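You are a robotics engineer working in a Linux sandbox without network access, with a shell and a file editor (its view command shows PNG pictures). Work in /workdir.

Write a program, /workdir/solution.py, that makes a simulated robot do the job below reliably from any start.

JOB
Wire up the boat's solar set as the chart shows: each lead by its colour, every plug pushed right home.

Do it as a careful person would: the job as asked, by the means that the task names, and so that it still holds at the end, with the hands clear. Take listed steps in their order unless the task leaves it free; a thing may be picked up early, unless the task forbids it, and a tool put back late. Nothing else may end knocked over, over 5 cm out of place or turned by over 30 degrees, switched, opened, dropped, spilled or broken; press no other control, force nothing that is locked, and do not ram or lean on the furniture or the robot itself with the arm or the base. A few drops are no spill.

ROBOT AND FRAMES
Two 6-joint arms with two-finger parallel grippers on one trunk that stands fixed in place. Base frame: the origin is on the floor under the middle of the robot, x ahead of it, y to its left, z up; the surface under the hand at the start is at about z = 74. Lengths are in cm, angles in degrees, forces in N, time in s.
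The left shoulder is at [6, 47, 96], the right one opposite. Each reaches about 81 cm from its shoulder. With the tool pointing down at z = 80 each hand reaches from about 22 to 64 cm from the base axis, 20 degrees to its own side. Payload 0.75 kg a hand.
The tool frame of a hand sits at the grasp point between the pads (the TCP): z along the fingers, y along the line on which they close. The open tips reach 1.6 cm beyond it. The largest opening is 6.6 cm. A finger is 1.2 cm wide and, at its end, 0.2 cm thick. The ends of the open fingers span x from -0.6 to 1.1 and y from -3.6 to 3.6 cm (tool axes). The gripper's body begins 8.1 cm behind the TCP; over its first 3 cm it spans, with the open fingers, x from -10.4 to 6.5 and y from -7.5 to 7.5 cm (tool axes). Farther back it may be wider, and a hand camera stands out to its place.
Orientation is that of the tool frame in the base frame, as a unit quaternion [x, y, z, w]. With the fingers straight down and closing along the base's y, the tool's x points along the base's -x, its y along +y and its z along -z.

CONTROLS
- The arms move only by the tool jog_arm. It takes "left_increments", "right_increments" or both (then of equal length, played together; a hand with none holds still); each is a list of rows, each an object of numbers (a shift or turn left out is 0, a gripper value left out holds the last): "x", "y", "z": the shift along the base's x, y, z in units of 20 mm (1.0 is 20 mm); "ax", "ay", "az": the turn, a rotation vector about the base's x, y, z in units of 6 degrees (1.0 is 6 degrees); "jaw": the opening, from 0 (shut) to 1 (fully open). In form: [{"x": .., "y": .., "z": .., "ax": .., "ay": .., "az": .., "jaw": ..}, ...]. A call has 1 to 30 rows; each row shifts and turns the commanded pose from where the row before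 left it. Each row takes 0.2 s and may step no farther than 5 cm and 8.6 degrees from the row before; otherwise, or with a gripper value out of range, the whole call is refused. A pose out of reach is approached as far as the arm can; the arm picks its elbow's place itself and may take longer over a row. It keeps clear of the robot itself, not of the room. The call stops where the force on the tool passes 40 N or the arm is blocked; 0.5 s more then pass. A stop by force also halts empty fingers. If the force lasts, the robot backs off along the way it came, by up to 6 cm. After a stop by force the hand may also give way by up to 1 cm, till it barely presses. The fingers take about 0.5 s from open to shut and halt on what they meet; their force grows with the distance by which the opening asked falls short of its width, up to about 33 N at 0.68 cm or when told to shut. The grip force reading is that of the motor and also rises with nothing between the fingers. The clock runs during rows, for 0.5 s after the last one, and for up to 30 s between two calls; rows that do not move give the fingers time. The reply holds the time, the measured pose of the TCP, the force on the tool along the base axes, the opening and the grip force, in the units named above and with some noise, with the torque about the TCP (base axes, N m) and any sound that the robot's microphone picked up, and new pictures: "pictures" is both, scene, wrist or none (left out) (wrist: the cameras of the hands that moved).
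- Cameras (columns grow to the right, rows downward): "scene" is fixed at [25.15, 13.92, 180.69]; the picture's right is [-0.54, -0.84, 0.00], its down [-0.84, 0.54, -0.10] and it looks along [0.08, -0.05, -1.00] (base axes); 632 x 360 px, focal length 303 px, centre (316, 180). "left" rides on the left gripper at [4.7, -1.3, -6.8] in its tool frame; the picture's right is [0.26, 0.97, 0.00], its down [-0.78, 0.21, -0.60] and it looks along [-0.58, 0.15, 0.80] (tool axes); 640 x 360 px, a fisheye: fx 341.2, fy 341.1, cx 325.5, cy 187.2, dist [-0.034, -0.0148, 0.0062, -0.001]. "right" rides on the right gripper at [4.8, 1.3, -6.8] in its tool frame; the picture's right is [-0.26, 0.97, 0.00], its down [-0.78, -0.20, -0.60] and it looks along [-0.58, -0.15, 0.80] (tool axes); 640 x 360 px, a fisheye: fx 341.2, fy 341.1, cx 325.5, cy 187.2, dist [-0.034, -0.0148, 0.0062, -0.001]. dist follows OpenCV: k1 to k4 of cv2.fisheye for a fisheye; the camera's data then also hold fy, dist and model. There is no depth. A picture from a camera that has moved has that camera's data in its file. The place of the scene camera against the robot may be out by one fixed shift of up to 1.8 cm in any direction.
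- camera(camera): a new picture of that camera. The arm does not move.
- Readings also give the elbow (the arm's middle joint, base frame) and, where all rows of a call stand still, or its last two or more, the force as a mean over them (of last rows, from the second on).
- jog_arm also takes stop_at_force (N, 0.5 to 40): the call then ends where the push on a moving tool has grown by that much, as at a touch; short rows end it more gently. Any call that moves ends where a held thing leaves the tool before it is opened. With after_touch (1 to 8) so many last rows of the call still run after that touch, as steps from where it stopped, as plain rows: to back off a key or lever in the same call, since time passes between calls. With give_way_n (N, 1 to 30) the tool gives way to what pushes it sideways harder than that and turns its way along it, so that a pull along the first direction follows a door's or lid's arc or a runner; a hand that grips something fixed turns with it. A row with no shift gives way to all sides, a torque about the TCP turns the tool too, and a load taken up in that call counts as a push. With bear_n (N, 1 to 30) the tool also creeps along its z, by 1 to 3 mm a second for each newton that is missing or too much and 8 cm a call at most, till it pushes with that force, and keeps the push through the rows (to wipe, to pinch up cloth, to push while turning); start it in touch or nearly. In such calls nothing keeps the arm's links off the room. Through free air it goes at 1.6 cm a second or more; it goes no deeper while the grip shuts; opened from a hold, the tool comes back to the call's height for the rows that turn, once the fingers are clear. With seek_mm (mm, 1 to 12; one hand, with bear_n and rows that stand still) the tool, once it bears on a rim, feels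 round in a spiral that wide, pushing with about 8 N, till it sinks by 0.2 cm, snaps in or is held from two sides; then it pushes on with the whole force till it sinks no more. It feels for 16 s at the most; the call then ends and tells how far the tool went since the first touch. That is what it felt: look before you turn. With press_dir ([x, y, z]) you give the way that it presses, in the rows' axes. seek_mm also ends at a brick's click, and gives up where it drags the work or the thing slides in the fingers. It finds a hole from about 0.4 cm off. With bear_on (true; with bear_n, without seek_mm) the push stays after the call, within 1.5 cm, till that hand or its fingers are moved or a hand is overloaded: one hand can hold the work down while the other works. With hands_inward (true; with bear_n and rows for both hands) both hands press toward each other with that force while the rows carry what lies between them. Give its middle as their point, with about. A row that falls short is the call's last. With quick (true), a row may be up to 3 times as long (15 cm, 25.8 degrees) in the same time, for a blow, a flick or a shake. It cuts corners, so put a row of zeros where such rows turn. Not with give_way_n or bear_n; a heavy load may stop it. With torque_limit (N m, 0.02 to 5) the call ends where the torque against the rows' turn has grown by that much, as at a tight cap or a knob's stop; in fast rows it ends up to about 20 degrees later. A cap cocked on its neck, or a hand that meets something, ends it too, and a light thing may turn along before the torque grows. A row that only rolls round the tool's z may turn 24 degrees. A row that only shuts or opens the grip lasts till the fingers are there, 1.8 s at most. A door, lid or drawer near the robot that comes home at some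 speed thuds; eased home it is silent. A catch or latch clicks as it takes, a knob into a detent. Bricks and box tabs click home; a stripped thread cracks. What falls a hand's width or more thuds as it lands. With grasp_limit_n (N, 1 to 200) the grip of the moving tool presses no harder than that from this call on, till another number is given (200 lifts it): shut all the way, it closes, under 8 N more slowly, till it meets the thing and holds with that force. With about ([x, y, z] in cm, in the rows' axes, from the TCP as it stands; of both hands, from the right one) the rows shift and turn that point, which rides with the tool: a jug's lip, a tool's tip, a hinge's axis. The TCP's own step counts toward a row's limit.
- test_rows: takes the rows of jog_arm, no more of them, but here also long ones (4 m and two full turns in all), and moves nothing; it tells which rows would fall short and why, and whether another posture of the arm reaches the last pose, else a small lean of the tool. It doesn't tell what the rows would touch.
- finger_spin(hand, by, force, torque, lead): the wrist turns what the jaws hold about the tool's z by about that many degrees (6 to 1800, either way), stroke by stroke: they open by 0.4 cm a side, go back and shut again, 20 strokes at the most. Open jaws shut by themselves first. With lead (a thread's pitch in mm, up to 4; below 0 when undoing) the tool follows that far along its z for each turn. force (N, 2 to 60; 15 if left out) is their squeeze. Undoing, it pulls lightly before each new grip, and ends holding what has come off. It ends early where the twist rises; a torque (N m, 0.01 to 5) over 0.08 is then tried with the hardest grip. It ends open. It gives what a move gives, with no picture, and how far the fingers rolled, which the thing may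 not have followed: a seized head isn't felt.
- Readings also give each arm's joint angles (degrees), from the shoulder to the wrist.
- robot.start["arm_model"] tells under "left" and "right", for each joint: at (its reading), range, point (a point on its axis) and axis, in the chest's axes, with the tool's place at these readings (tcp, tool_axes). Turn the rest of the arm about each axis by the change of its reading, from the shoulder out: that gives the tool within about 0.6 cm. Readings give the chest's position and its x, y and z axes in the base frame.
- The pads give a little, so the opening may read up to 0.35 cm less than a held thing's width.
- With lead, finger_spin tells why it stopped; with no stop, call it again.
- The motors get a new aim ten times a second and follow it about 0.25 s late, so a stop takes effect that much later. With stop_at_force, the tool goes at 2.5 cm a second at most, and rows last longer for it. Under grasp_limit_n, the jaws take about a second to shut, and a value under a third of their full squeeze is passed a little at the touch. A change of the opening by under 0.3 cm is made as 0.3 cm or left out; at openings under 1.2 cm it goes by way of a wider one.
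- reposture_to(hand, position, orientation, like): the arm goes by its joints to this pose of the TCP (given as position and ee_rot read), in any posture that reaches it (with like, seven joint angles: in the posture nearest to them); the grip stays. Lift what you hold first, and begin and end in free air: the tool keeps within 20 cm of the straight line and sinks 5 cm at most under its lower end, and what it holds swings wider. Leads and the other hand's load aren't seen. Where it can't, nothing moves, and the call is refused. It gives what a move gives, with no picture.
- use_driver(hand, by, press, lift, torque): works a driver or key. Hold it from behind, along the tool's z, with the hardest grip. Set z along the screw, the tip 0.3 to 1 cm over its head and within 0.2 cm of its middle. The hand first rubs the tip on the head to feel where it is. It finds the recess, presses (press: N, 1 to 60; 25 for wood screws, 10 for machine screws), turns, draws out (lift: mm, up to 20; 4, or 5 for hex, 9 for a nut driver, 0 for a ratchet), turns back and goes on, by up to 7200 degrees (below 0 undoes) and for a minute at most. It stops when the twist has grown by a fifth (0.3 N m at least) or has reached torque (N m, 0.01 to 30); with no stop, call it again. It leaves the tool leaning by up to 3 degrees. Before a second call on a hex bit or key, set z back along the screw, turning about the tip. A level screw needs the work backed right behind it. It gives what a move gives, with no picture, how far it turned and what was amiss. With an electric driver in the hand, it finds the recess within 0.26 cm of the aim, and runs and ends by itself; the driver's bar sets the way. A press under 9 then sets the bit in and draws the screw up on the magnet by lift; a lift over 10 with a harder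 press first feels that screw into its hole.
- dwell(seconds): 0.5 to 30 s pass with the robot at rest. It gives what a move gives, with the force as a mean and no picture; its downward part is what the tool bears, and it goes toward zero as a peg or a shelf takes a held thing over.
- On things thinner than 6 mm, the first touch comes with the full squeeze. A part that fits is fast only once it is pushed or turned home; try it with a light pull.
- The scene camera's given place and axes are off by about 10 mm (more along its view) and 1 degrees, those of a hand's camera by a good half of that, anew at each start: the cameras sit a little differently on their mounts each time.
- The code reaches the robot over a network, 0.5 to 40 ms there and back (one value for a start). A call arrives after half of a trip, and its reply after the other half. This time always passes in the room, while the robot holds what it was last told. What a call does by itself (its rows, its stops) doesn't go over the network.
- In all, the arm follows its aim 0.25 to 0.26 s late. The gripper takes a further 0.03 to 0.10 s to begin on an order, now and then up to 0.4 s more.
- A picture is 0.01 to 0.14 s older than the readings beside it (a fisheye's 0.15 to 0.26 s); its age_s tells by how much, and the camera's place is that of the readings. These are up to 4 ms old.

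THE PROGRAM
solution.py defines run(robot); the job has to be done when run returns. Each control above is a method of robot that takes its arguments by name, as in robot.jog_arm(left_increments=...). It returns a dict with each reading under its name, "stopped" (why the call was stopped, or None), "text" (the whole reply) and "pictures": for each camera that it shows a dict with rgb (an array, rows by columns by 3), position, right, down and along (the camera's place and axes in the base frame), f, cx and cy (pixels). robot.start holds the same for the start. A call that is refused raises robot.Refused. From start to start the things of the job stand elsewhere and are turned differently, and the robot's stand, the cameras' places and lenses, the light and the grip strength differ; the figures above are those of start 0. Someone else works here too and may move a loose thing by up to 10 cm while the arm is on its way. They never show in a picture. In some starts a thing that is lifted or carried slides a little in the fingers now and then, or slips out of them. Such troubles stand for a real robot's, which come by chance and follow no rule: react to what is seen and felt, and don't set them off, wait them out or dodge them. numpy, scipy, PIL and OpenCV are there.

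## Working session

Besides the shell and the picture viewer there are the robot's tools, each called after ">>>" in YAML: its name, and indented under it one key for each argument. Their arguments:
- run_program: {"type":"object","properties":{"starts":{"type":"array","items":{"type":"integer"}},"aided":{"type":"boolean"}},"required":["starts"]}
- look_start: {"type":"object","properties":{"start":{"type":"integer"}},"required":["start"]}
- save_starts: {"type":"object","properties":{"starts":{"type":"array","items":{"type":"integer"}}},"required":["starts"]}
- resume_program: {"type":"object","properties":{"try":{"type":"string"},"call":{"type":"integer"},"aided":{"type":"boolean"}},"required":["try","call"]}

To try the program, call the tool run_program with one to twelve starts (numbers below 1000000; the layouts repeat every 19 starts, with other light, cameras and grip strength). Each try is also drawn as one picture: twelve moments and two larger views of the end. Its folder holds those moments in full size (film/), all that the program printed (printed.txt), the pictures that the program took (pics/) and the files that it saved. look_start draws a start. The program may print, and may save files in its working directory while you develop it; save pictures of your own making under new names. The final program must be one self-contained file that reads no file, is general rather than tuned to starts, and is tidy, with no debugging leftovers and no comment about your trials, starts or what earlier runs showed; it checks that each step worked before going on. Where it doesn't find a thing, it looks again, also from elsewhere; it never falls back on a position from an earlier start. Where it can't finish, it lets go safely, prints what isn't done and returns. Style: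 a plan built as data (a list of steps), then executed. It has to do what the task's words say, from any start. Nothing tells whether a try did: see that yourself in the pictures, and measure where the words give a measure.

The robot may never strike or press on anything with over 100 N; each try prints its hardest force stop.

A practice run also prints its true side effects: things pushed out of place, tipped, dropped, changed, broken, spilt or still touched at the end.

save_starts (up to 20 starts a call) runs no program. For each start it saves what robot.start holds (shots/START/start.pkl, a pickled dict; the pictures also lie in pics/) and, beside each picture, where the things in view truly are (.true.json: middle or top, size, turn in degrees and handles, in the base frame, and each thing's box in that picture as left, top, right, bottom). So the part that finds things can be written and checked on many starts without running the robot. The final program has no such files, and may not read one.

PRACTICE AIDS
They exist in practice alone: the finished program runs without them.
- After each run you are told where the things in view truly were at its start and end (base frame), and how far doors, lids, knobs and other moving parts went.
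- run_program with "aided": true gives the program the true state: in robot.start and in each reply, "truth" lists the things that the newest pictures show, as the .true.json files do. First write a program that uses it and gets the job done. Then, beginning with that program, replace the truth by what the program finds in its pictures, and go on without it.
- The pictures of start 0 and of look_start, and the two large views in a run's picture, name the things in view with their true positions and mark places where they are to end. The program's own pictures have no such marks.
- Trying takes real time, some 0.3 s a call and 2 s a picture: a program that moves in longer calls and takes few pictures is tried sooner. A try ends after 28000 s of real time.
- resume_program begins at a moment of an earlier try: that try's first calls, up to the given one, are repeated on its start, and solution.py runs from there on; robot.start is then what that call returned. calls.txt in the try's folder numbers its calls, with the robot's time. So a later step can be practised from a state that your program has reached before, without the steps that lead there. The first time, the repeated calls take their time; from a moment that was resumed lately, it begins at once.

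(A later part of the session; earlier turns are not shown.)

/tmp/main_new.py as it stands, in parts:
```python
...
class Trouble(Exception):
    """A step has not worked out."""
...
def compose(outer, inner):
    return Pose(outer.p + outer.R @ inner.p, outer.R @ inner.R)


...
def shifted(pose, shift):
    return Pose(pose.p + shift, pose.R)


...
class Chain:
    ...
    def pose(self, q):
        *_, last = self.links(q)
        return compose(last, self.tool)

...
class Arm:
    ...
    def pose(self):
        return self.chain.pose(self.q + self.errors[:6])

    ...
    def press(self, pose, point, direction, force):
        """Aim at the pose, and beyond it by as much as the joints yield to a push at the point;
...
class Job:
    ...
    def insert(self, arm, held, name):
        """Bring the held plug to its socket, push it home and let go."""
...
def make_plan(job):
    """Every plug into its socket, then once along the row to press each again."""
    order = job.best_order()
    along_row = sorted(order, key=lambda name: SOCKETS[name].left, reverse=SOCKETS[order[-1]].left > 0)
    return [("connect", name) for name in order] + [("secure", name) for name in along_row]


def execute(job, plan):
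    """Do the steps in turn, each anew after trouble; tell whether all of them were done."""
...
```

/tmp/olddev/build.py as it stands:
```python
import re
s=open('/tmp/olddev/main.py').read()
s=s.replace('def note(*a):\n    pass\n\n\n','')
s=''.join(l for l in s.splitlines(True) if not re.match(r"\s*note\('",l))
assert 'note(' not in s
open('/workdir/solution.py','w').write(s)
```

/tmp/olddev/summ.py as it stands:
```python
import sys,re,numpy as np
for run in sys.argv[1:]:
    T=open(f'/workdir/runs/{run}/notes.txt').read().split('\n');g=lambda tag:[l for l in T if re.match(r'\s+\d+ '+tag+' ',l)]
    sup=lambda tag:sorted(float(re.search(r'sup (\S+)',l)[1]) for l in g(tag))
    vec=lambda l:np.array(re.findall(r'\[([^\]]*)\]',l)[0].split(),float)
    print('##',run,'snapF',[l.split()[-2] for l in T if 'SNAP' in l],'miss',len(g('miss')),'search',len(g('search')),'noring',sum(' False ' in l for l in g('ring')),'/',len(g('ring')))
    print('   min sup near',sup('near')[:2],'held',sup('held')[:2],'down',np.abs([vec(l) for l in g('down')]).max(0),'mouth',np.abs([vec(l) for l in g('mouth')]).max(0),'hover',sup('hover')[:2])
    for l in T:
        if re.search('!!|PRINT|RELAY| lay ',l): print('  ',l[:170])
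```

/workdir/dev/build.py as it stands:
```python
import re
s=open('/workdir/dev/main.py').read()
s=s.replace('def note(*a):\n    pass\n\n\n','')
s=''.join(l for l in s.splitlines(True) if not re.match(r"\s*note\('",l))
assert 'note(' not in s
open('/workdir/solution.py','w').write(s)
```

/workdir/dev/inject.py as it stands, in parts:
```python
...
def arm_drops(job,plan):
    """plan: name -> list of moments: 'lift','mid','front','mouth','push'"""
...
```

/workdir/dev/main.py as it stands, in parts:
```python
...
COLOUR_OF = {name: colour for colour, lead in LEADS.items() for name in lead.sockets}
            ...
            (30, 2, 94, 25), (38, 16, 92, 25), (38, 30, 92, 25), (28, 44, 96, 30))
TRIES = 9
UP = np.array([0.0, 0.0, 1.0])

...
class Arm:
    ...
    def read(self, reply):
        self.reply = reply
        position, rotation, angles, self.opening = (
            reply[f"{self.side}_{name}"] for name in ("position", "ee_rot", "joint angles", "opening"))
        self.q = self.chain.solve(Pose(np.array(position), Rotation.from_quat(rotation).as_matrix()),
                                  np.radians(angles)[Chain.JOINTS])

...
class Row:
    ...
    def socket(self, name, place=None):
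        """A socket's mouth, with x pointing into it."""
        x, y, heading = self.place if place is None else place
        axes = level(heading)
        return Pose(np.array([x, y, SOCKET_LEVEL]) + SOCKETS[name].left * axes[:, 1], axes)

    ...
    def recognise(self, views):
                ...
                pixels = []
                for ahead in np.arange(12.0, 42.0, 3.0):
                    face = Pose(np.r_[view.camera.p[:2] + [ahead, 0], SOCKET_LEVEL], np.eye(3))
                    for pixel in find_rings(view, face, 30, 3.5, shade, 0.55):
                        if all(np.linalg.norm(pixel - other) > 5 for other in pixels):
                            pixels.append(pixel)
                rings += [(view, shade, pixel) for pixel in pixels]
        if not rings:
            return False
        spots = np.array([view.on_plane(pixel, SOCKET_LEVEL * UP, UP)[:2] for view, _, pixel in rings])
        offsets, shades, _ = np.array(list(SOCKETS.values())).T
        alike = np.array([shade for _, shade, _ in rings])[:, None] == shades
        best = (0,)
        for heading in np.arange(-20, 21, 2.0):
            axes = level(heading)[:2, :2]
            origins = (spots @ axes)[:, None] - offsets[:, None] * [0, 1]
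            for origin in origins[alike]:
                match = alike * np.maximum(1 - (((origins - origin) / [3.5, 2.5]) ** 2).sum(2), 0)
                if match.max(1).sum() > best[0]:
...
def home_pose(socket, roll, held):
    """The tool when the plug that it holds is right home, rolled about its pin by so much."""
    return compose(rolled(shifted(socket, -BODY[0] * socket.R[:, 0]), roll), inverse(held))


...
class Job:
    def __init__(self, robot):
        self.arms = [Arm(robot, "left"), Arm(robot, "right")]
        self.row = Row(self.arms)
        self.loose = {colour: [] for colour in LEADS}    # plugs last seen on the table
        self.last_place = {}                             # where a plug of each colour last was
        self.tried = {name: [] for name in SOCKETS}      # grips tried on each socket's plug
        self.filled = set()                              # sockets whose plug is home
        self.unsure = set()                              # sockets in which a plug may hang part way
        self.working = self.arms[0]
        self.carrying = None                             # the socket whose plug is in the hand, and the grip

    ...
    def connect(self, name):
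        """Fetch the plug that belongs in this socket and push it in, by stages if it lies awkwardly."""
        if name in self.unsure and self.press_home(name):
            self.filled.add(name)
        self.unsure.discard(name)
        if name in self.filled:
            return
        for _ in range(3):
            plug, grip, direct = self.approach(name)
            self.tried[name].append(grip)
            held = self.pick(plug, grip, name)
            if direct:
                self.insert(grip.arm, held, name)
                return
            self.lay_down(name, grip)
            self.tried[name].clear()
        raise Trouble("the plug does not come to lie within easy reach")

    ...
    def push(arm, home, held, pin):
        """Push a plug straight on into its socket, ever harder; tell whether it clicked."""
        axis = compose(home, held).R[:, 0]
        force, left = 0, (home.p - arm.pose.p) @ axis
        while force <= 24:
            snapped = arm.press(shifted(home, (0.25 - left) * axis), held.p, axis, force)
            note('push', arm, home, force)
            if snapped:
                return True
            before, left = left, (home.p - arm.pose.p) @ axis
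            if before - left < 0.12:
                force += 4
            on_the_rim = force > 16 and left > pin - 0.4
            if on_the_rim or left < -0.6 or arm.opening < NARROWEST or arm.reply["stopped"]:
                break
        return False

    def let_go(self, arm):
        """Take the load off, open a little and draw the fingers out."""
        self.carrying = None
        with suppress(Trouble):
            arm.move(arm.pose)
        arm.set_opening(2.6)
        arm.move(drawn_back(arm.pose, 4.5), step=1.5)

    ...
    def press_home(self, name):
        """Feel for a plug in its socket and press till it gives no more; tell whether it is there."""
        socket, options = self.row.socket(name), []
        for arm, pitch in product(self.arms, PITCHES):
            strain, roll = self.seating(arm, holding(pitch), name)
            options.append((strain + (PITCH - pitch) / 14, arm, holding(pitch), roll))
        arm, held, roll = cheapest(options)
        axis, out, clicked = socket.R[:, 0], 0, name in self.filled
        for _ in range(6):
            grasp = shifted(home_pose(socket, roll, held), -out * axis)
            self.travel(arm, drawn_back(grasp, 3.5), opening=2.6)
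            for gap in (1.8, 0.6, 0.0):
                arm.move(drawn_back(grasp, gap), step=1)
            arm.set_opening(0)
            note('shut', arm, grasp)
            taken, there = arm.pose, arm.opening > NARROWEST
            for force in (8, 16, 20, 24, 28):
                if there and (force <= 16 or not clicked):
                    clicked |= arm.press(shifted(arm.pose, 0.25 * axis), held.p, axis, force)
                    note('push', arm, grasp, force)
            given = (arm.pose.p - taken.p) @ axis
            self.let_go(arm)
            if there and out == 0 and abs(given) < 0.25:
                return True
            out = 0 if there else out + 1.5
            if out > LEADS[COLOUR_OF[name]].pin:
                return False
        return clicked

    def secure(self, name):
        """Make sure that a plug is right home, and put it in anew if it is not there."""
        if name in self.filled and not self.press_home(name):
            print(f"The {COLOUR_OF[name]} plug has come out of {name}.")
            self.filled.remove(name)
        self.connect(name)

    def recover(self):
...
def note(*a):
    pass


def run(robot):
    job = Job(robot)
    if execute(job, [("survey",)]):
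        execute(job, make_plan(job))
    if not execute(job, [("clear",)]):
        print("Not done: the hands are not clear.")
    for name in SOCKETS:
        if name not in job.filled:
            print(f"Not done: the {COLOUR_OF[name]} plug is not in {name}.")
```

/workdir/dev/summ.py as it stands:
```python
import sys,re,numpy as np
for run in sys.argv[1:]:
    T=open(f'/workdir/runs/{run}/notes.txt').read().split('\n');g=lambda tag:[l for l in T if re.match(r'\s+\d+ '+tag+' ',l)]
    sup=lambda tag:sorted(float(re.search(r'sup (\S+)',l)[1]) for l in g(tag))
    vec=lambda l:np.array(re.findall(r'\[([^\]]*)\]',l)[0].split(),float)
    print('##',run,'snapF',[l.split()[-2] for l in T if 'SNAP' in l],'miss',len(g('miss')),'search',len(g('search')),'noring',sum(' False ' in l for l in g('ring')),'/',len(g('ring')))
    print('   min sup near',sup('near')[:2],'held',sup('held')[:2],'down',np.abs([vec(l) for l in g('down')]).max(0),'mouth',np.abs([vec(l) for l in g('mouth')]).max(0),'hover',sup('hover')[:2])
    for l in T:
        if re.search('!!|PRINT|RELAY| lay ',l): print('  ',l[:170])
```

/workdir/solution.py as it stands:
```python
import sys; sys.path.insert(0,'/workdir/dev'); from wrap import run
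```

>>> run_program:
  starts: [24680,7320,51234]
  aided: true

```text
start 24680: the program ran to its end; ended at 560 s after 508 calls; force stops 0; side effects: none; picture: runs/026_start24680/film.png
truly, at the start (base frame, cm): yellow lead middle [35.5, 41.1, 74.3]; yellow plug middle [47.4, 39.4, 74.7], turned -115.0 degrees; yellow plug middle [44.3, 32.9, 74.7], turned -115.0 degrees; red lead middle [31.9, 8.6, 74.4]; red plug middle [38.8, 18.4, 74.7], turned -52.0 degrees; red plug middle [43.2, 12.8, 74.7], turned -53.0 degrees; green lead middle [26.7, -1.3, 74.4]; green plug middle [38.3, -3.2, 74.8], turned -116.0 degrees; green plug middle [35.7, -9.8, 74.7], turned -118.0 degrees; blue lead middle [30.3, -28.9, 74.4]; blue plug middle [36.6, -18.9, 74.7], turned -56.0 degrees; blue plug middle [43.1, -26.0, 74.7], turned -56.0 degrees; grey lead middle [28.6, -31.9, 74.3]; grey plug middle [41.8, -33.1, 74.7], turned -108.0 degrees; grey plug middle [38.8, -39.4, 74.7], turned -108.0 degrees
truly, at the end (base frame, cm): yellow lead middle [38.0, 19.4, 76.0]; yellow plug middle [48.5, 30.5, 78.5], turned -90.0 degrees; yellow plug middle [48.5, 8.5, 78.5], turned -90.0 degrees; red lead middle [38.3, 8.2, 76.1]; red plug middle [48.5, 19.2, 78.5], turned -90.0 degrees; red plug middle [48.5, 3.0, 78.5], turned -90.0 degrees; green lead middle [37.7, -8.3, 76.0]; green plug middle [48.5, -2.6, 78.5], turned -90.0 degrees; green plug middle [48.5, -16.8, 78.5], turned -90.0 degrees; blue lead middle [37.5, -17.4, 76.2]; blue plug middle [48.5, -8.1, 78.5], turned -90.0 degrees; blue plug middle [48.5, -25.8, 78.5], turned -90.0 degrees; grey lead middle [38.2, -33.4, 76.3]; grey plug middle [49.5, -31.4, 78.5], turned -90.0 degrees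; grey plug middle [49.5, -41.5, 78.5], turned -90.0 degrees
calls 508 filled 10 row [50.1   0.1  -0.05]

start 7320: the program ran to its end; ended at 573 s after 518 calls; force stops 0; side effects: none; picture: runs/026_start7320/film.png
truly, at the start (base frame, cm): yellow lead middle [26.9, 32.2, 74.5]; yellow plug middle [36.1, 39.9, 74.7], turned -70.0 degrees; yellow plug middle [38.9, 33.4, 74.8], turned -68.0 degrees; red lead middle [28.4, 26.7, 74.3]; red plug middle [40.5, 26.4, 74.7], turned -107.0 degrees; red plug middle [38.1, 19.6, 74.7], turned -109.0 degrees; green lead middle [32.2, 11.6, 74.3]; green plug middle [43.8, 8.6, 74.7], turned -122.0 degrees; green plug middle [40.0, 2.5, 74.7], turned -122.0 degrees; blue lead middle [29.1, -4.4, 74.3]; blue plug middle [41.1, -4.6, 74.7], turned -109.0 degrees; blue plug middle [38.8, -11.4, 74.7], turned -109.0 degrees; grey lead middle [28.7, -18.4, 74.3]; grey plug middle [41.7, -17.7, 74.7], turned -103.0 degrees; grey plug middle [40.1, -24.7, 74.7], turned -103.0 degrees
truly, at the end (base frame, cm): yellow lead middle [37.9, 29.4, 76.1]; yellow plug middle [48.5, 40.5, 78.4], turned -90.0 degrees; yellow plug middle [48.5, 18.5, 78.5], turned -90.0 degrees; red lead middle [37.5, 21.0, 76.0]; red plug middle [48.5, 29.2, 78.5], turned -90.0 degrees; red plug middle [48.5, 13.0, 78.5], turned -91.0 degrees; green lead middle [37.4, 0.1, 76.2]; green plug middle [48.5, 7.4, 78.5], turned -89.0 degrees; green plug middle [48.5, -6.8, 78.5], turned -91.0 degrees; blue lead middle [37.6, -7.2, 76.0]; blue plug middle [48.5, 1.9, 78.5], turned -90.0 degrees; blue plug middle [48.5, -15.8, 78.5], turned -90.0 degrees; grey lead middle [37.3, -26.7, 76.1]; grey plug middle [49.5, -21.4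, 78.5], turned -90.0 degrees; grey plug middle [49.5, -31.5, 78.5], turned -90.0 degrees
calls 518 filled 10 row [50.1   9.8  -0.99]

start 51234: the program ran to its end; ended at 577 s after 518 calls; force stops 0; side effects: none; picture: runs/026_start51234/film.png
truly, at the start (base frame, cm): yellow lead middle [28.5, 34.8, 74.3]; yellow plug middle [39.5, 39.6, 74.7], turned -84.0 degrees; yellow plug middle [40.3, 32.5, 74.7], turned -84.0 degrees; red lead middle [29.1, 19.4, 74.3]; red plug middle [40.7, 22.6, 74.7], turned -92.0 degrees; red plug middle [40.4, 15.4, 74.7], turned -92.0 degrees; green lead middle [32.5, 1.9, 74.3]; green plug middle [40.7, 10.7, 74.7], turned -61.0 degrees; green plug middle [44.2, 4.4, 74.7], turned -61.0 degrees; blue lead middle [33.9, -18.0, 74.3]; blue plug middle [44.8, -12.8, 74.7], turned -82.0 degrees; blue plug middle [45.8, -19.9, 74.7], turned -82.0 degrees; grey lead middle [34.3, -39.2, 74.3]; grey plug middle [44.4, -30.9, 74.7], turned -67.0 degrees; grey plug middle [47.2, -37.6, 74.7], turned -67.0 degrees
truly, at the end (base frame, cm): yellow lead middle [42.9, 24.4, 76.2]; yellow plug middle [53.5, 35.5, 78.5], turned -90.0 degrees; yellow plug middle [53.5, 13.5, 78.5], turned -90.0 degrees; red lead middle [42.4, 15.9, 76.1]; red plug middle [53.5, 24.2, 78.5], turned -90.0 degrees; red plug middle [53.5, 8.0, 78.5], turned -90.0 degrees; green lead middle [42.3, -5.1, 76.1]; green plug middle [53.5, 2.4, 78.5], turned -89.0 degrees; green plug middle [53.5, -11.8, 78.5], turned -91.0 degrees; blue lead middle [42.5, -11.8, 76.1]; blue plug middle [53.5, -3.1, 78.5], turned -90.0 degrees; blue plug middle [53.5, -20.8, 78.5], turned -90.0 degrees; grey lead middle [42.3, -31.1, 76.1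]; grey plug middle [54.5, -26.4, 78.5], turned -91.0 degrees; grey plug middle [54.5, -36.5, 78.5], turned -90.0 degrees
calls 518 filled 10 row [54.94  4.73 -0.53]
```

```bash
cd /workdir && python3 dev/summ.py 026_start24680 026_start7320 026_start51234; cat dev/res.sh
```

```text
## 026_start24680 snapF ['16', '16', '16', '16', '16', '16', '16', '16', '20', '16'] miss 4 search 0 noring 6 / 16
   min sup near [0.83, 0.95] held [0.89, 1.0] down [0.17 0.13 0.2 ] mouth [0.12 0.1  0.1 ] hover [0.95, 0.97]
## 026_start7320 snapF ['16', '16', '16', '16', '12', '16', '20', '16', '16', '16'] miss 4 search 0 noring 5 / 15
   min sup near [0.83, 0.87] held [0.86, 0.92] down [0.15 0.23 0.12] mouth [0.11 0.15 0.09] hover [0.86, 0.89]
## 026_start51234 snapF ['16', '16', '16', '16', '20', '16', '20', '12', '20', '12'] miss 5 search 0 noring 5 / 15
   min sup near [0.81, 0.84] held [0.79, 0.88] down [0.11 0.09 0.08] mouth [0.13 0.08 0.09] hover [0.84, 0.88]
# usage: res.sh RUN CALL 'python body using job'
cat > /workdir/solution.py <<F
import sys; sys.path.insert(0,'/workdir/dev'); import wrap
from main import *
from inject import *
def script(job):
    $3
def run(robot): wrap.run(robot,("$1",$2),script)
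F
```

```bash
cd /workdir && cat >> dev/inject.py <<'E'
def faults(seed,choices):
    """Mis-aimed pushes ('bias'), plugs left stuck at the detent ('stuck'), and drops."""
    def script(job):
        rng=np.random.default_rng(seed+int(job.arms[0].pose.p[0]*100));plan={n:[str(rng.choice(choices))] for n in main.SOCKETS}
        main.print({k[-7:]:v[0] for k,v in plan.items()});arm_drops(job,plan)
        line_up,push,lay=job.line_up,job.push,job.lay_down;stuck=[]
        def due(m):
            if job.carrying and plan[job.carrying[0]][:1]==[m]: plan[job.carrying[0]].pop(0);return True
        def l(arm,*a):
            s,h=line_up(arm,*a)
            if due('bias'):
                t=rng.uniform(0,2*np.pi);d=np.array([-.35,0,0])+rng.uniform(.28,.45)*np.array([0,np.cos(t),np.sin(t)]);main.print('BIAS',d.round(2));s=main.shifted(s,d)
            return s,h
        def p(arm,home,held,pin):
            if due('stuck'):
                axis=main.compose(home,held).R[:,0]
                for f in (0,0,4,4,6,8):
                    left=(home.p-arm.pose.p)@axis;arm.press(main.shifted(home,(0.25-left)*axis),held.p,axis,f)
                stuck.append(1);raise main.Trouble('stuck (injected) %.2f'%left)
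            return push(arm,home,held,pin)
        def y(*a):
            if stuck: stuck.pop();raise main.Trouble('stuck')
            lay(*a)
        job.line_up,job.push,job.lay_down=l,p,y
        if main.execute(job,[('survey',)]): main.execute(job,main.make_plan(job))
        main.execute(job,[('clear',)])
    return script
E
cat > solution.py <<'E'
import sys; sys.path.insert(0,'/workdir/dev'); import wrap, inject
def run(robot): wrap.run(robot,None,inject.faults(1,('bias','bias','bias','bias','stuck','stuck','mouth','push','mid')))
E
```

```text
(no output)
```

>>> run_program:
  starts: [7320,24680,217]
  aided: true

```text
start 7320: the program ran to its end; ended at 895 s after 827 calls; force stops 1, the hardest at 40 N; side effects: none; picture: runs/027_start7320/film.png
truly, at the start (base frame, cm): yellow lead middle [26.9, 32.2, 74.5]; yellow plug middle [36.1, 39.9, 74.7], turned -70.0 degrees; yellow plug middle [38.9, 33.4, 74.8], turned -68.0 degrees; red lead middle [28.4, 26.7, 74.3]; red plug middle [40.5, 26.4, 74.7], turned -107.0 degrees; red plug middle [38.1, 19.6, 74.7], turned -109.0 degrees; green lead middle [32.2, 11.6, 74.3]; green plug middle [43.8, 8.6, 74.7], turned -122.0 degrees; green plug middle [40.0, 2.5, 74.7], turned -122.0 degrees; blue lead middle [29.1, -4.4, 74.3]; blue plug middle [41.1, -4.6, 74.7], turned -109.0 degrees; blue plug middle [38.8, -11.4, 74.7], turned -109.0 degrees; grey lead middle [28.7, -18.4, 74.3]; grey plug middle [41.7, -17.7, 74.7], turned -103.0 degrees; grey plug middle [40.1, -24.7, 74.7], turned -103.0 degrees
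truly, at the end (base frame, cm): yellow lead middle [37.9, 29.4, 76.2]; yellow plug middle [48.5, 40.5, 78.5], turned -90.0 degrees; yellow plug middle [48.5, 18.5, 78.5], turned -90.0 degrees; red lead middle [37.5, 21.1, 76.0]; red plug middle [48.5, 29.2, 78.5], turned -90.0 degrees; red plug middle [48.5, 13.0, 78.5], turned -91.0 degrees; green lead middle [37.3, 0.1, 76.1]; green plug middle [48.5, 7.4, 78.5], turned -90.0 degrees; green plug middle [48.4, -6.8, 78.4], turned -89.0 degrees; blue lead middle [37.6, -7.2, 76.0]; blue plug middle [48.5, 1.9, 78.5], turned -90.0 degrees; blue plug middle [48.5, -15.8, 78.5], turned -90.0 degrees; grey lead middle [37.3, -26.7, 76.1]; grey plug middle [49.5, -21.4, 78.5], turned -90.0 degrees; grey plug middle [49.5, -31.5, 78.5], turned -90.0 degrees
0 {'nel OUT': 'mid', 'ack OUT': 'bias', 'r PANEL': 'mouth', 'BATTERY': 'bias', ' LOAD A': 'stuck', ' LOAD B': 'mouth', 'r POWER': 'bias', 'r SONAR': 'bias', ' SIGNAL': 'push'}
59 INJECTED DROP at [ 45.  -31.8  79.6]
63 connect transducer SIGNAL: the fingers stand 0.0 cm apart, so they hold no plug squarely
152 BIAS [-0.35  0.16  0.28]
173 connect fish finder SONAR: stopped in row 5 (right hand): the force on the tool passed its limit at 40 N (the readings are from after the stop); the commanded pose is now the measured one
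263 BIAS [-0.35 -0.17  0.32]
310 INJECTED DROP at [47.1  1.4 79.9]
310 connect controller LOAD B: the held thing left the tool (injected)
389 INJECTED DROP at [47.1 -7.  79.8]
389 connect aerator POWER: the held thing left the tool (injected)
469 connect controller LOAD A: stuck (injected) 0.61
510 BIAS [-0.35 -0.02  0.33]
564 BIAS [-0.35  0.01  0.41]
608 INJECTED DROP at [47.7 18.  79.7]
608 connect controller PANEL: the held thing left the tool (injected)
675 INJECTED DROP at [40.8 39.1 83.3]
675 connect solar panel OUT: the held thing left the tool (injected)
calls 827 filled 10 row [50.06  9.75 -0.86]

start 24680: the program ran to its end; ended at 807 s after 738 calls; force stops 4, the hardest at 40 N; side effects: none; picture: runs/027_start24680/film.png
truly, at the start (base frame, cm): yellow lead middle [35.5, 41.1, 74.3]; yellow plug middle [47.4, 39.4, 74.7], turned -115.0 degrees; yellow plug middle [44.3, 32.9, 74.7], turned -115.0 degrees; red lead middle [31.9, 8.6, 74.4]; red plug middle [38.8, 18.4, 74.7], turned -52.0 degrees; red plug middle [43.2, 12.8, 74.7], turned -53.0 degrees; green lead middle [26.7, -1.3, 74.4]; green plug middle [38.3, -3.2, 74.8], turned -116.0 degrees; green plug middle [35.7, -9.8, 74.7], turned -118.0 degrees; blue lead middle [30.3, -28.9, 74.4]; blue plug middle [36.6, -18.9, 74.7], turned -56.0 degrees; blue plug middle [43.1, -26.0, 74.7], turned -56.0 degrees; grey lead middle [28.6, -31.9, 74.3]; grey plug middle [41.8, -33.1, 74.7], turned -108.0 degrees; grey plug middle [38.8, -39.4, 74.7], turned -108.0 degrees
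truly, at the end (base frame, cm): yellow lead middle [38.0, 19.5, 76.0]; yellow plug middle [48.5, 30.5, 78.5], turned -90.0 degrees; yellow plug middle [48.5, 8.5, 78.5], turned -91.0 degrees; red lead middle [38.3, 8.2, 76.1]; red plug middle [48.5, 19.2, 78.5], turned -90.0 degrees; red plug middle [48.5, 3.0, 78.5], turned -90.0 degrees; green lead middle [37.6, -8.3, 76.0]; green plug middle [48.5, -2.6, 78.5], turned -89.0 degrees; green plug middle [48.5, -16.8, 78.4], turned -90.0 degrees; blue lead middle [37.5, -17.5, 76.2]; blue plug middle [48.5, -8.1, 78.5], turned -90.0 degrees; blue plug middle [48.5, -25.8, 78.5], turned -90.0 degrees; grey lead middle [38.1, -33.5, 76.3]; grey plug middle [49.5, -31.4, 78.5], turned -91.0 degrees; grey plug middle [49.5, -41.5, 78.5], turned -90.0 degrees
0 {'nel OUT': 'stuck', 'ack OUT': 'stuck', 'r PANEL': 'mouth', 'BATTERY': 'mid', ' LOAD A': 'mouth', ' LOAD B': 'stuck', 'r POWER': 'bias', 'r SONAR': 'stuck', ' SIGNAL': 'stuck'}
59 connect transducer SIGNAL: stuck (injected) 1.76
138 connect fish finder SONAR: stuck (injected) 1.72
194 BIAS [-0.35 -0.3  -0.28]
242 INJECTED DROP at [47.4 -2.8 79.6]
242 connect controller LOAD A: the held thing left the tool (injected)
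324 connect controller LOAD B: stuck (injected) 0.58
368 BIAS [-0.35 -0.37  0.22]
409 INJECTED DROP at [43.4  7.3 83.6]
409 connect controller BATTERY: the held thing left the tool (injected)
479 connect battery pack OUT: stuck (injected) 0.50
528 INJECTED DROP at [47.7  8.2 79.8]
528 connect controller PANEL: the held thing left the tool (injected)
603 connect solar panel OUT: stuck (injected) 0.51
calls 738 filled 10 row [50.18  0.08 -0.13]

start 217: the program ran to its end; ended at 835 s after 784 calls; force stops 0; side effects: none; picture: runs/027_start217/film.png
truly, at the start (base frame, cm): yellow lead middle [37.0, 32.3, 74.4]; yellow plug middle [48.1, 36.9, 74.7], turned -83.0 degrees; yellow plug middle [48.9, 30.2, 74.7], turned -86.0 degrees; red lead middle [32.9, 21.1, 74.4]; red plug middle [44.1, 22.7, 74.7], turned -102.0 degrees; red plug middle [44.2, 15.7, 74.7], turned -99.0 degrees; green lead middle [32.6, -1.4, 74.3]; green plug middle [41.1, 7.1, 74.7], turned -63.0 degrees; green plug middle [44.5, 0.7, 74.7], turned -63.0 degrees; blue lead middle [30.1, -21.5, 74.3]; blue plug middle [39.3, -13.8, 74.7], turned -66.0 degrees; blue plug middle [42.1, -20.4, 74.7], turned -68.0 degrees; grey lead middle [30.2, -23.5, 74.5]; grey plug middle [43.2, -25.8, 74.8], turned -109.0 degrees; grey plug middle [39.7, -32.3, 74.7], turned -119.0 degrees
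truly, at the end (base frame, cm): yellow lead middle [43.0, 24.4, 76.0]; yellow plug middle [53.5, 35.5, 78.5], turned -89.0 degrees; yellow plug middle [53.5, 13.5, 78.5], turned -90.0 degrees; red lead middle [42.4, 16.2, 76.1]; red plug middle [53.5, 24.2, 78.5], turned -90.0 degrees; red plug middle [53.5, 8.0, 78.5], turned -91.0 degrees; green lead middle [42.4, -5.0, 76.1]; green plug middle [53.5, 2.4, 78.5], turned -90.0 degrees; green plug middle [53.5, -11.8, 78.5], turned -90.0 degrees; blue lead middle [42.5, -11.7, 76.1]; blue plug middle [53.5, -3.1, 78.5], turned -90.0 degrees; blue plug middle [53.5, -20.8, 78.5], turned -91.0 degrees; grey lead middle [42.3, -31.7, 76.1]; grey plug middle [54.5, -26.4, 78.5], turned -90.0 degrees; grey plug middle [54.5, -36.5, 78.5], turned -90.0 degrees
0 {'nel OUT': 'bias', 'ack OUT': 'stuck', 'r PANEL': 'stuck', 'BATTERY': 'mouth', ' LOAD A': 'stuck', ' LOAD B': 'bias', 'r POWER': 'bias', 'r SONAR': 'mid', ' SIGNAL': 'bias'}
46 BIAS [-0.35  0.06  0.41]
110 connect transducer SIGNAL: the plug does not click in
174 INJECTED DROP at [ 44.8 -25.7  83.4]
174 connect fish finder SONAR: the held thing left the tool (injected)
243 BIAS [-0.35 -0.02 -0.39]
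301 BIAS [-0.35  0.33 -0.17]
365 connect aerator POWER: stuck (injected) 0.47
419 connect controller LOAD A: stuck (injected) 0.63
468 INJECTED DROP at [51.6  8.8 79.8]
468 connect controller BATTERY: the held thing left the tool (injected)
543 connect battery pack OUT: stuck (injected) 0.37
597 connect controller PANEL: stuck (injected) 0.56
638 BIAS [-0.35 -0.38  0.17]
calls 784 filled 10 row [54.29  6.04  1.07]
```

```bash
cd /workdir && awk '$1>=46 && $1<=110' runs/027_start217/notes.txt | cut -c1-150 | awk '!/ push /||/ (16|20|24) $/' ; echo; grep -B3 '!! call' runs/027_start24680/notes.txt | grep -v search | cut -c1-125 | head -48
```

```text
  46 held r sup 0.95 err [ 0.02  0.73 -0.08] yaw 0 tilt 0 (true [49.4, -36.5, 78.6] 1 0) [ 0.38 -0.04  1.32] [-0.  18.   0.2]
  46 ring transducer SIGNAL True [ 0.   -0.03 -0.01] aside 0.14 ang 0.3 roll 0 strain 0.0
  51 mouth [-0.01 -0.    0.  ] [ 0.1  0.1 -0. ] f [-5.4, -0.3, 1.5] op 1.39 
  58 push [-1.73 -0.12 -0.02] [-0.1 -0.5  0.6] f [-11.4, 0.0, -7.1] op 1.39 16 
  59 push [-1.68 -0.11 -0.01] [-0.3  0.1  0.4] f [-25.6, -1.8, 3.4] op 1.39 16 
  60 push [-1.65 -0.09  0.01] [-0.4  0.5  0.3] f [-31.7, -2.0, 4.4] op 1.39 20 
  61 push [-1.64 -0.08  0.  ] [-0.3  0.6  0.2] f [-36.6, -3.9, 5.1] op 1.39 24 
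  65 held r sup 0.88 err [ 0.11  0.74 -0.07] yaw 1 tilt 5 (true [49.2, -36.6, 78.2] 0 -6) [ 0.35 -0.07  1.48] [ 0.1 19.3  0.1]
  65 ring transducer SIGNAL True [-0.  0.  0.] aside 0.19 ang 1.3 roll 0 strain 0.0
  70 mouth [-0.07 -0.1   0.04] [-0.4  0.1  0.1] f [-4.0, -1.4, 0.3] op 1.39 
  77 push [-2.62 -0.05 -0.01] [-0.2  0.6 -0.1] f [-27.7, -1.8, 6.6] op 1.39 16 
  81 held r sup 0.75 err [0.08 0.75 0.02] yaw 1 tilt 5 (true [49.1, -36.6, 78.5] 0 -4) [ 0.39 -0.03  1.34] [ 0.  18.2  0.3]
  81 ring transducer SIGNAL True [ 0.   -0.02 -0.  ] aside 0.17 ang 1.1 roll 0 strain 0.0
  86 mouth [ 0.01 -0.04  0.04] [-0.3  0.1  0.3] f [-4.3, -0.8, 1.3] op 1.39 
  93 push [-2.64 -0.03 -0.01] [-0.   0.4 -0.3] f [-28.6, -1.9, 7.4] op 1.39 16 
  97 held r sup 0.85 err [ 0.12  0.69 -0.14] yaw 2 tilt 3 (true [49.1, -36.6, 78.4] -1 -4) [ 0.37 -0.06  1.43] [ 0.1 18.9 -0.1]
  97 ring transducer SIGNAL True [-0.    0.   -0.01] aside 0.11 ang 0.8 roll 0 strain 0.0
  102 mouth [ 0.05  0.07 -0.1 ] [-0.3 -0.2  0.3] f [-3.9, -2.3, 0.9] op 1.39 
  108 push [-2.76 -0.08 -0.13] [-0.1  0.7  0. ] f [-22.8, -1.3, 2.3] op 1.39 16 
  110 lay r [ 47.91 -35.77  74.74]

  69 push [0.58 0.01 0.04] [ 0.7 -0.1  0.1] f [-19.5, -1.5, 1.0] op 1.39 16 
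  70 push [0.77 0.   0.08] [ 1.1  0.1 -0.3] f [-27.8, -1.2, 2.0] op 1.39 20 
  71 push [0.79 0.   0.09] [ 1.5  0.4 -0.7] f [-34.7, -0.2, 1.5] op 1.39 24 
   !! call 72 stopped in row 2 (right hand): the force on the tool passed its limit at 40 N (the readings are from after the 
--
  82 push [ 0.74  0.01 -0.07] [ 0.1 -0.4  0.3] f [-14.3, 0.3, -2.7] op 1.39 16 
  83 push [ 0.79 -0.   -0.04] [ 0.4  0.1 -0.5] f [-28.2, 0.7, 5.9] op 1.39 20 
  84 push [ 0.79  0.01 -0.03] [ 0.5  0.5 -0.5] f [-38.5, -1.1, 4.8] op 1.39 24 
   !! call 85 stopped in row 2 (right hand): the force on the tool passed its limit at 40 N (the readings are from after the 
--
  147 push [ 0.16 -0.04 -0.03] [-0.1  0.3 -0.3] f [-15.8, -1.5, 4.2] op 1.39 8 
  148 push [ 0.58 -0.   -0.  ] [-0.1  0.2 -0.4] f [-15.0, -1.6, -0.9] op 1.39 16 
  149 push [ 0.98 -0.01 -0.02] [-0.1  0.2 -0.5] f [-24.6, -1.7, 2.8] op 1.39 20 
   !! call 150 stopped in row 2 (right hand): the force on the tool passed its limit at 40 N (the readings are from after the
  150 push [0.96 0.01 0.01] [-0.2  0.5 -0.5] f [-4.7, -2.0, 5.3] op 1.39 24 
   !! call 151 stopped in row 3 (right hand): the force on the tool passed its limit at 40 N (the readings are from after the
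--
  399 near l sup 1.00 err [ 0.32 -0.14 -0.03] yaw -0 tilt -1 (true [43.4, 12.3, 74.7] 62 0)
  403 down [0.1  0.01 0.14] [-0.1 -0.   0.2] f [-3.0, 4.3, 1.6] op 2.31 
  404 shut [ 0.13 -0.    0.14] [-0.1 -0.   0.2] f [-4.1, 4.4, 1.5] op 1.39 
   !! call 407 None ['heard: thud']
```

```bash
cd /workdir && python3 - <<'E'
p='dev/main.py'
s=open(p).read()
def rep(a,b):
    global s
    assert s.count(a)==1,a
    s=s.replace(a,b)
rep("""        self.unsure = set()  ""","""        self.clicked = set()                             # those of them that were heard to click
        self.unsure = set()  """)
rep("""                self.filled.add(name)
                self.let_go(arm)
""","""                self.filled.add(name)
                self.clicked.add(name)
                self.let_go(arm)
""")
rep("""        axis, out, clicked = socket.R[:, 0], 0, name in self.filled
        for _ in range(6):
            grasp = shifted(home_pose(socket, roll, held), -out * axis)
""","""        home, axis, out = home_pose(socket, roll, held), socket.R[:, 0], 0
        for _ in range(8):
            grasp = shifted(home, -out * axis)
""")
rep("""            for force in (8, 16, 20, 24, 28):
                if there and (force <= 16 or not clicked):
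                    clicked |= arm.press(shifted(arm.pose, 0.25 * axis), held.p, axis, force)
                    note('push', arm, grasp, force)
""","""            for force in (8, 16, 20, HARDEST_PUSH) if there else ():
                if arm.press(shifted(arm.pose, 0.25 * axis), held.p, axis, force):
                    self.clicked.add(name)
                note('push', arm, grasp, force)
                near_the_face = (arm.pose.p - home.p) @ axis > 0.45
                if near_the_face or arm.reply["stopped"] or (force >= 16 and name in self.clicked):
                    break
""")
rep("""                return False
        return clicked
""","""                return False
        return name in self.clicked
""")
rep("""        while force <= 24:
""","""        while force <= HARDEST_PUSH:
""")
rep("""TRIES = 9
""","""HARDEST_PUSH = 24                      # N
TRIES = 9
""")
rep("""            self.filled.remove(name)
""","""            self.filled.remove(name)
            self.clicked.discard(name)
""")
rep("""            print(f"Not done: the {COLOUR_OF[name]} plug is not in {name}.")
""","""            print(f"Not done: the {COLOUR_OF[name]} plug is not in {name}.")
        elif name not in job.clicked:
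            print(f"Not sure: the {COLOUR_OF[name]} plug in {name} gives no more, but no click was heard.")
""")
open(p,'w').write(s)
E
grep -n "HARDEST_PUSH" dev/main.py; awk '/== .* secure/{f=1} f&&/push/{print $3,$4,$NF}' runs/026_*/notes.txt | head -0; python3 - <<'E'
import glob,re,numpy as np
G=[]
for f in glob.glob('/workdir/runs/02[0156]_*/notes.txt'):
    sec=False
    for l in open(f):
        if l.startswith('=='): sec='secure' in l
        if sec and re.match(r'\s+\d+ (shut|push)',l):
            x=float(re.findall(r'\[([^\]]*)\]',l)[0].split()[0])
            if 'shut' in l: G.append([x])
            else: G[-1].append(x)
G=np.array([g for g in G if len(g)==3]);print(len(G),np.percentile(G,[0,5,50,95,100],axis=0).round(2).T,np.percentile(G[:,2]-G[:,0],[0,5,50,95,99,100]).round(2))
E
cat > solution.py <<'E'
import sys; sys.path.insert(0,'/workdir/dev'); import wrap, inject
def run(robot): wrap.run(robot,None,inject.faults(1,('stuck','stuck','stuck','push','bias')))
E
```

```text
66:HARDEST_PUSH = 24                      # N
1013:        while force <= HARDEST_PUSH:
1071:            for force in (8, 16, 20, HARDEST_PUSH) if there else ():
220 [[-0.22 -0.11  0.03  0.17  0.3 ]
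 [-0.18 -0.06  0.07  0.2   0.32]
 [-0.15 -0.05  0.1   0.24  0.36]] [-0.01  0.03  0.06  0.13  0.2   0.27]
```

>>> run_program:
  starts: [24680,216]
  aided: true

```text
start 24680: the program ran to its end; ended at 848 s after 772 calls; force stops 0; side effects: none; picture: runs/028_start24680/film.png
truly, at the start (base frame, cm): yellow lead middle [35.5, 41.1, 74.3]; yellow plug middle [47.4, 39.4, 74.7], turned -115.0 degrees; yellow plug middle [44.3, 32.9, 74.7], turned -115.0 degrees; red lead middle [31.9, 8.6, 74.4]; red plug middle [38.8, 18.4, 74.7], turned -52.0 degrees; red plug middle [43.2, 12.8, 74.7], turned -53.0 degrees; green lead middle [26.7, -1.3, 74.4]; green plug middle [38.3, -3.2, 74.8], turned -116.0 degrees; green plug middle [35.7, -9.8, 74.7], turned -118.0 degrees; blue lead middle [30.3, -28.9, 74.4]; blue plug middle [36.6, -18.9, 74.7], turned -56.0 degrees; blue plug middle [43.1, -26.0, 74.7], turned -56.0 degrees; grey lead middle [28.6, -31.9, 74.3]; grey plug middle [41.8, -33.1, 74.7], turned -108.0 degrees; grey plug middle [38.8, -39.4, 74.7], turned -108.0 degrees
truly, at the end (base frame, cm): yellow lead middle [38.0, 19.5, 76.0]; yellow plug middle [48.5, 30.5, 78.5], turned -90.0 degrees; yellow plug middle [48.5, 8.5, 78.5], turned -90.0 degrees; red lead middle [38.3, 8.2, 76.0]; red plug middle [48.4, 19.2, 78.4], turned -90.0 degrees; red plug middle [48.5, 3.0, 78.5], turned -90.0 degrees; green lead middle [37.6, -8.3, 76.0]; green plug middle [48.5, -2.6, 78.5], turned -90.0 degrees; green plug middle [48.5, -16.8, 78.5], turned -90.0 degrees; blue lead middle [37.5, -17.4, 76.2]; blue plug middle [48.5, -8.1, 78.5], turned -90.0 degrees; blue plug middle [48.5, -25.8, 78.5], turned -91.0 degrees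; grey lead middle [38.2, -33.4, 76.3]; grey plug middle [49.5, -31.4, 78.5], turned -90.0 degrees; grey plug middle [49.5, -41.5, 78.5], turned -90.0 degrees
0 {'nel OUT': 'push', 'ack OUT': 'push', 'r PANEL': 'push', 'BATTERY': 'bias', ' LOAD A': 'push', ' LOAD B': 'stuck', 'r POWER': 'stuck', 'r SONAR': 'stuck', ' SIGNAL': 'stuck'}
59 connect transducer SIGNAL: stuck (injected) 1.79
123 connect fish finder SONAR: stuck (injected) 1.41
187 connect aerator POWER: stuck (injected) 0.53
241 INJECTED DROP at [47.8 -2.8 79.9]
245 connect controller LOAD A: the fingers stand 0.0 cm apart, so they hold no plug squarely
326 connect controller LOAD B: stuck (injected) 0.53
382 connect fish finder POWER: stuck (injected) 0.51
426 BIAS [-0.35 -0.3  -0.28]
491 INJECTED DROP at [48.4 19.  79.6]
529 INJECTED DROP at [48.   8.3 79.8]
533 connect controller PANEL: the fingers stand 0.0 cm apart, so they hold no plug squarely
609 INJECTED DROP at [48.2 30.5 79.8]
613 connect solar panel OUT: the fingers stand 0.0 cm apart, so they hold no plug squarely
calls 772 filled 10 row [50.11  0.1  -0.12]

start 216: the program ran to its end; ended at 749 s after 672 calls; force stops 1, the hardest at 40 N; side effects: none; picture: runs/028_start216/film.png
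truly, at the start (base frame, cm): yellow lead middle [40.6, 47.1, 74.3]; yellow plug middle [52.2, 44.1, 74.7], turned -122.0 degrees; yellow plug middle [48.4, 38.0, 74.7], turned -122.0 degrees; red lead middle [36.0, 12.1, 74.3]; red plug middle [45.4, 19.5, 74.7], turned -68.0 degrees; red plug middle [48.1, 12.9, 74.7], turned -75.0 degrees; green lead middle [31.2, 0.0, 74.3]; green plug middle [41.1, 3.6, 74.7], turned -92.0 degrees; green plug middle [44.2, -3.1, 74.7], turned -93.0 degrees; blue lead middle [25.4, -14.7, 74.3]; blue plug middle [35.2, -7.7, 74.7], turned -72.0 degrees; blue plug middle [37.4, -14.6, 74.7], turned -72.0 degrees; grey lead middle [32.0, -20.4, 74.3]; grey plug middle [45.0, -21.8, 74.7], turned -112.0 degrees; grey plug middle [42.2, -28.5, 74.7], turned -112.0 degrees
truly, at the end (base frame, cm): yellow lead middle [42.9, 24.3, 76.2]; yellow plug middle [53.5, 35.5, 78.5], turned -90.0 degrees; yellow plug middle [53.5, 13.5, 78.5], turned -90.0 degrees; red lead middle [42.5, 16.1, 76.0]; red plug middle [53.5, 24.2, 78.5], turned -90.0 degrees; red plug middle [53.5, 8.0, 78.5], turned -90.0 degrees; green lead middle [42.4, -4.7, 76.1]; green plug middle [53.5, 2.4, 78.5], turned -90.0 degrees; green plug middle [53.5, -11.8, 78.5], turned -90.0 degrees; blue lead middle [42.5, -12.0, 76.1]; blue plug middle [53.5, -3.1, 78.5], turned -90.0 degrees; blue plug middle [53.5, -20.8, 78.5], turned -91.0 degrees; grey lead middle [42.3, -31.7, 76.2]; grey plug middle [54.5, -26.4, 78.5], turned -90.0 degrees; grey plug middle [54.5, -36.5, 78.5], turned -90.0 degrees
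0 {'nel OUT': 'stuck', 'ack OUT': 'bias', 'r PANEL': 'stuck', 'BATTERY': 'bias', ' LOAD A': 'bias', ' LOAD B': 'stuck', 'r POWER': 'bias', 'r SONAR': 'stuck', ' SIGNAL': 'bias'}
45 BIAS [-0.35  0.3   0.17]
102 connect fish finder SONAR: stuck (injected) 1.58
164 connect aerator POWER: stuck (injected) 0.51
208 BIAS [-0.35  0.24  0.18]
247 BIAS [-0.35  0.39  0.14]
302 connect controller LOAD B: the plug has slipped too far in the fingers
338 connect controller LOAD B: stuck (injected) 0.50
380 BIAS [-0.35  0.08 -0.44]
433 BIAS [-0.35  0.13  0.31]
480 connect controller PANEL: stuck (injected) 0.50
538 connect solar panel OUT: stuck (injected) 0.39
calls 672 filled 10 row [54.63  5.24  0.35]
```

```bash
cd /workdir && grep -B2 '!! call' runs/028_start216/notes.txt | cut -c1-140 | head -14; cp dev/main.py dev/old/main_029.py; python3 dev/build.py && python3 -c "import ast;ast.parse(open('solution.py').read())" && awk 'length>120' solution.py; grep -nE "truth|open\(|note\(|import" solution.py; md5sum solution.py
```

```text
  224 push [ 0.01 -0.12 -0.25] [ 0.2 -0.1 -0.7] f [-22.4, 4.1, -0.6] op 1.38 20 
  225 push [ 0.37 -0.12 -0.27] [ 0.  -0.7 -0.7] f [-23.0, 2.4, -3.4] op 1.38 24 SNAP
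   !! call 226 stopped in row 1 (left hand): the arm was blocked; the commanded pose is now the measured one []
--
  609 shut [-0.02 -0.05  0.03] [ 0.  -0.2 -0.1] f [-4.8, 4.0, 3.4] op 1.38 
  610 push [ 0.01 -0.05  0.01] [ 0.5  0.1 -0.3] f [-21.6, 13.8, 6.8] op 1.38 8 
   !! call 611 stopped in row 2 (left hand): the force on the tool passed its limit at 40 N (the readings are from after the stop); the comm
6:from collections import namedtuple
7:from contextlib import suppress
8:from itertools import combinations, permutations, product
10:import cv2
11:import numpy as np
12:from scipy.optimize import least_squares
13:from scipy.spatial.transform import Rotation
1fd760a0b6b64ab3b8071938e7d07c7e  solution.py
```

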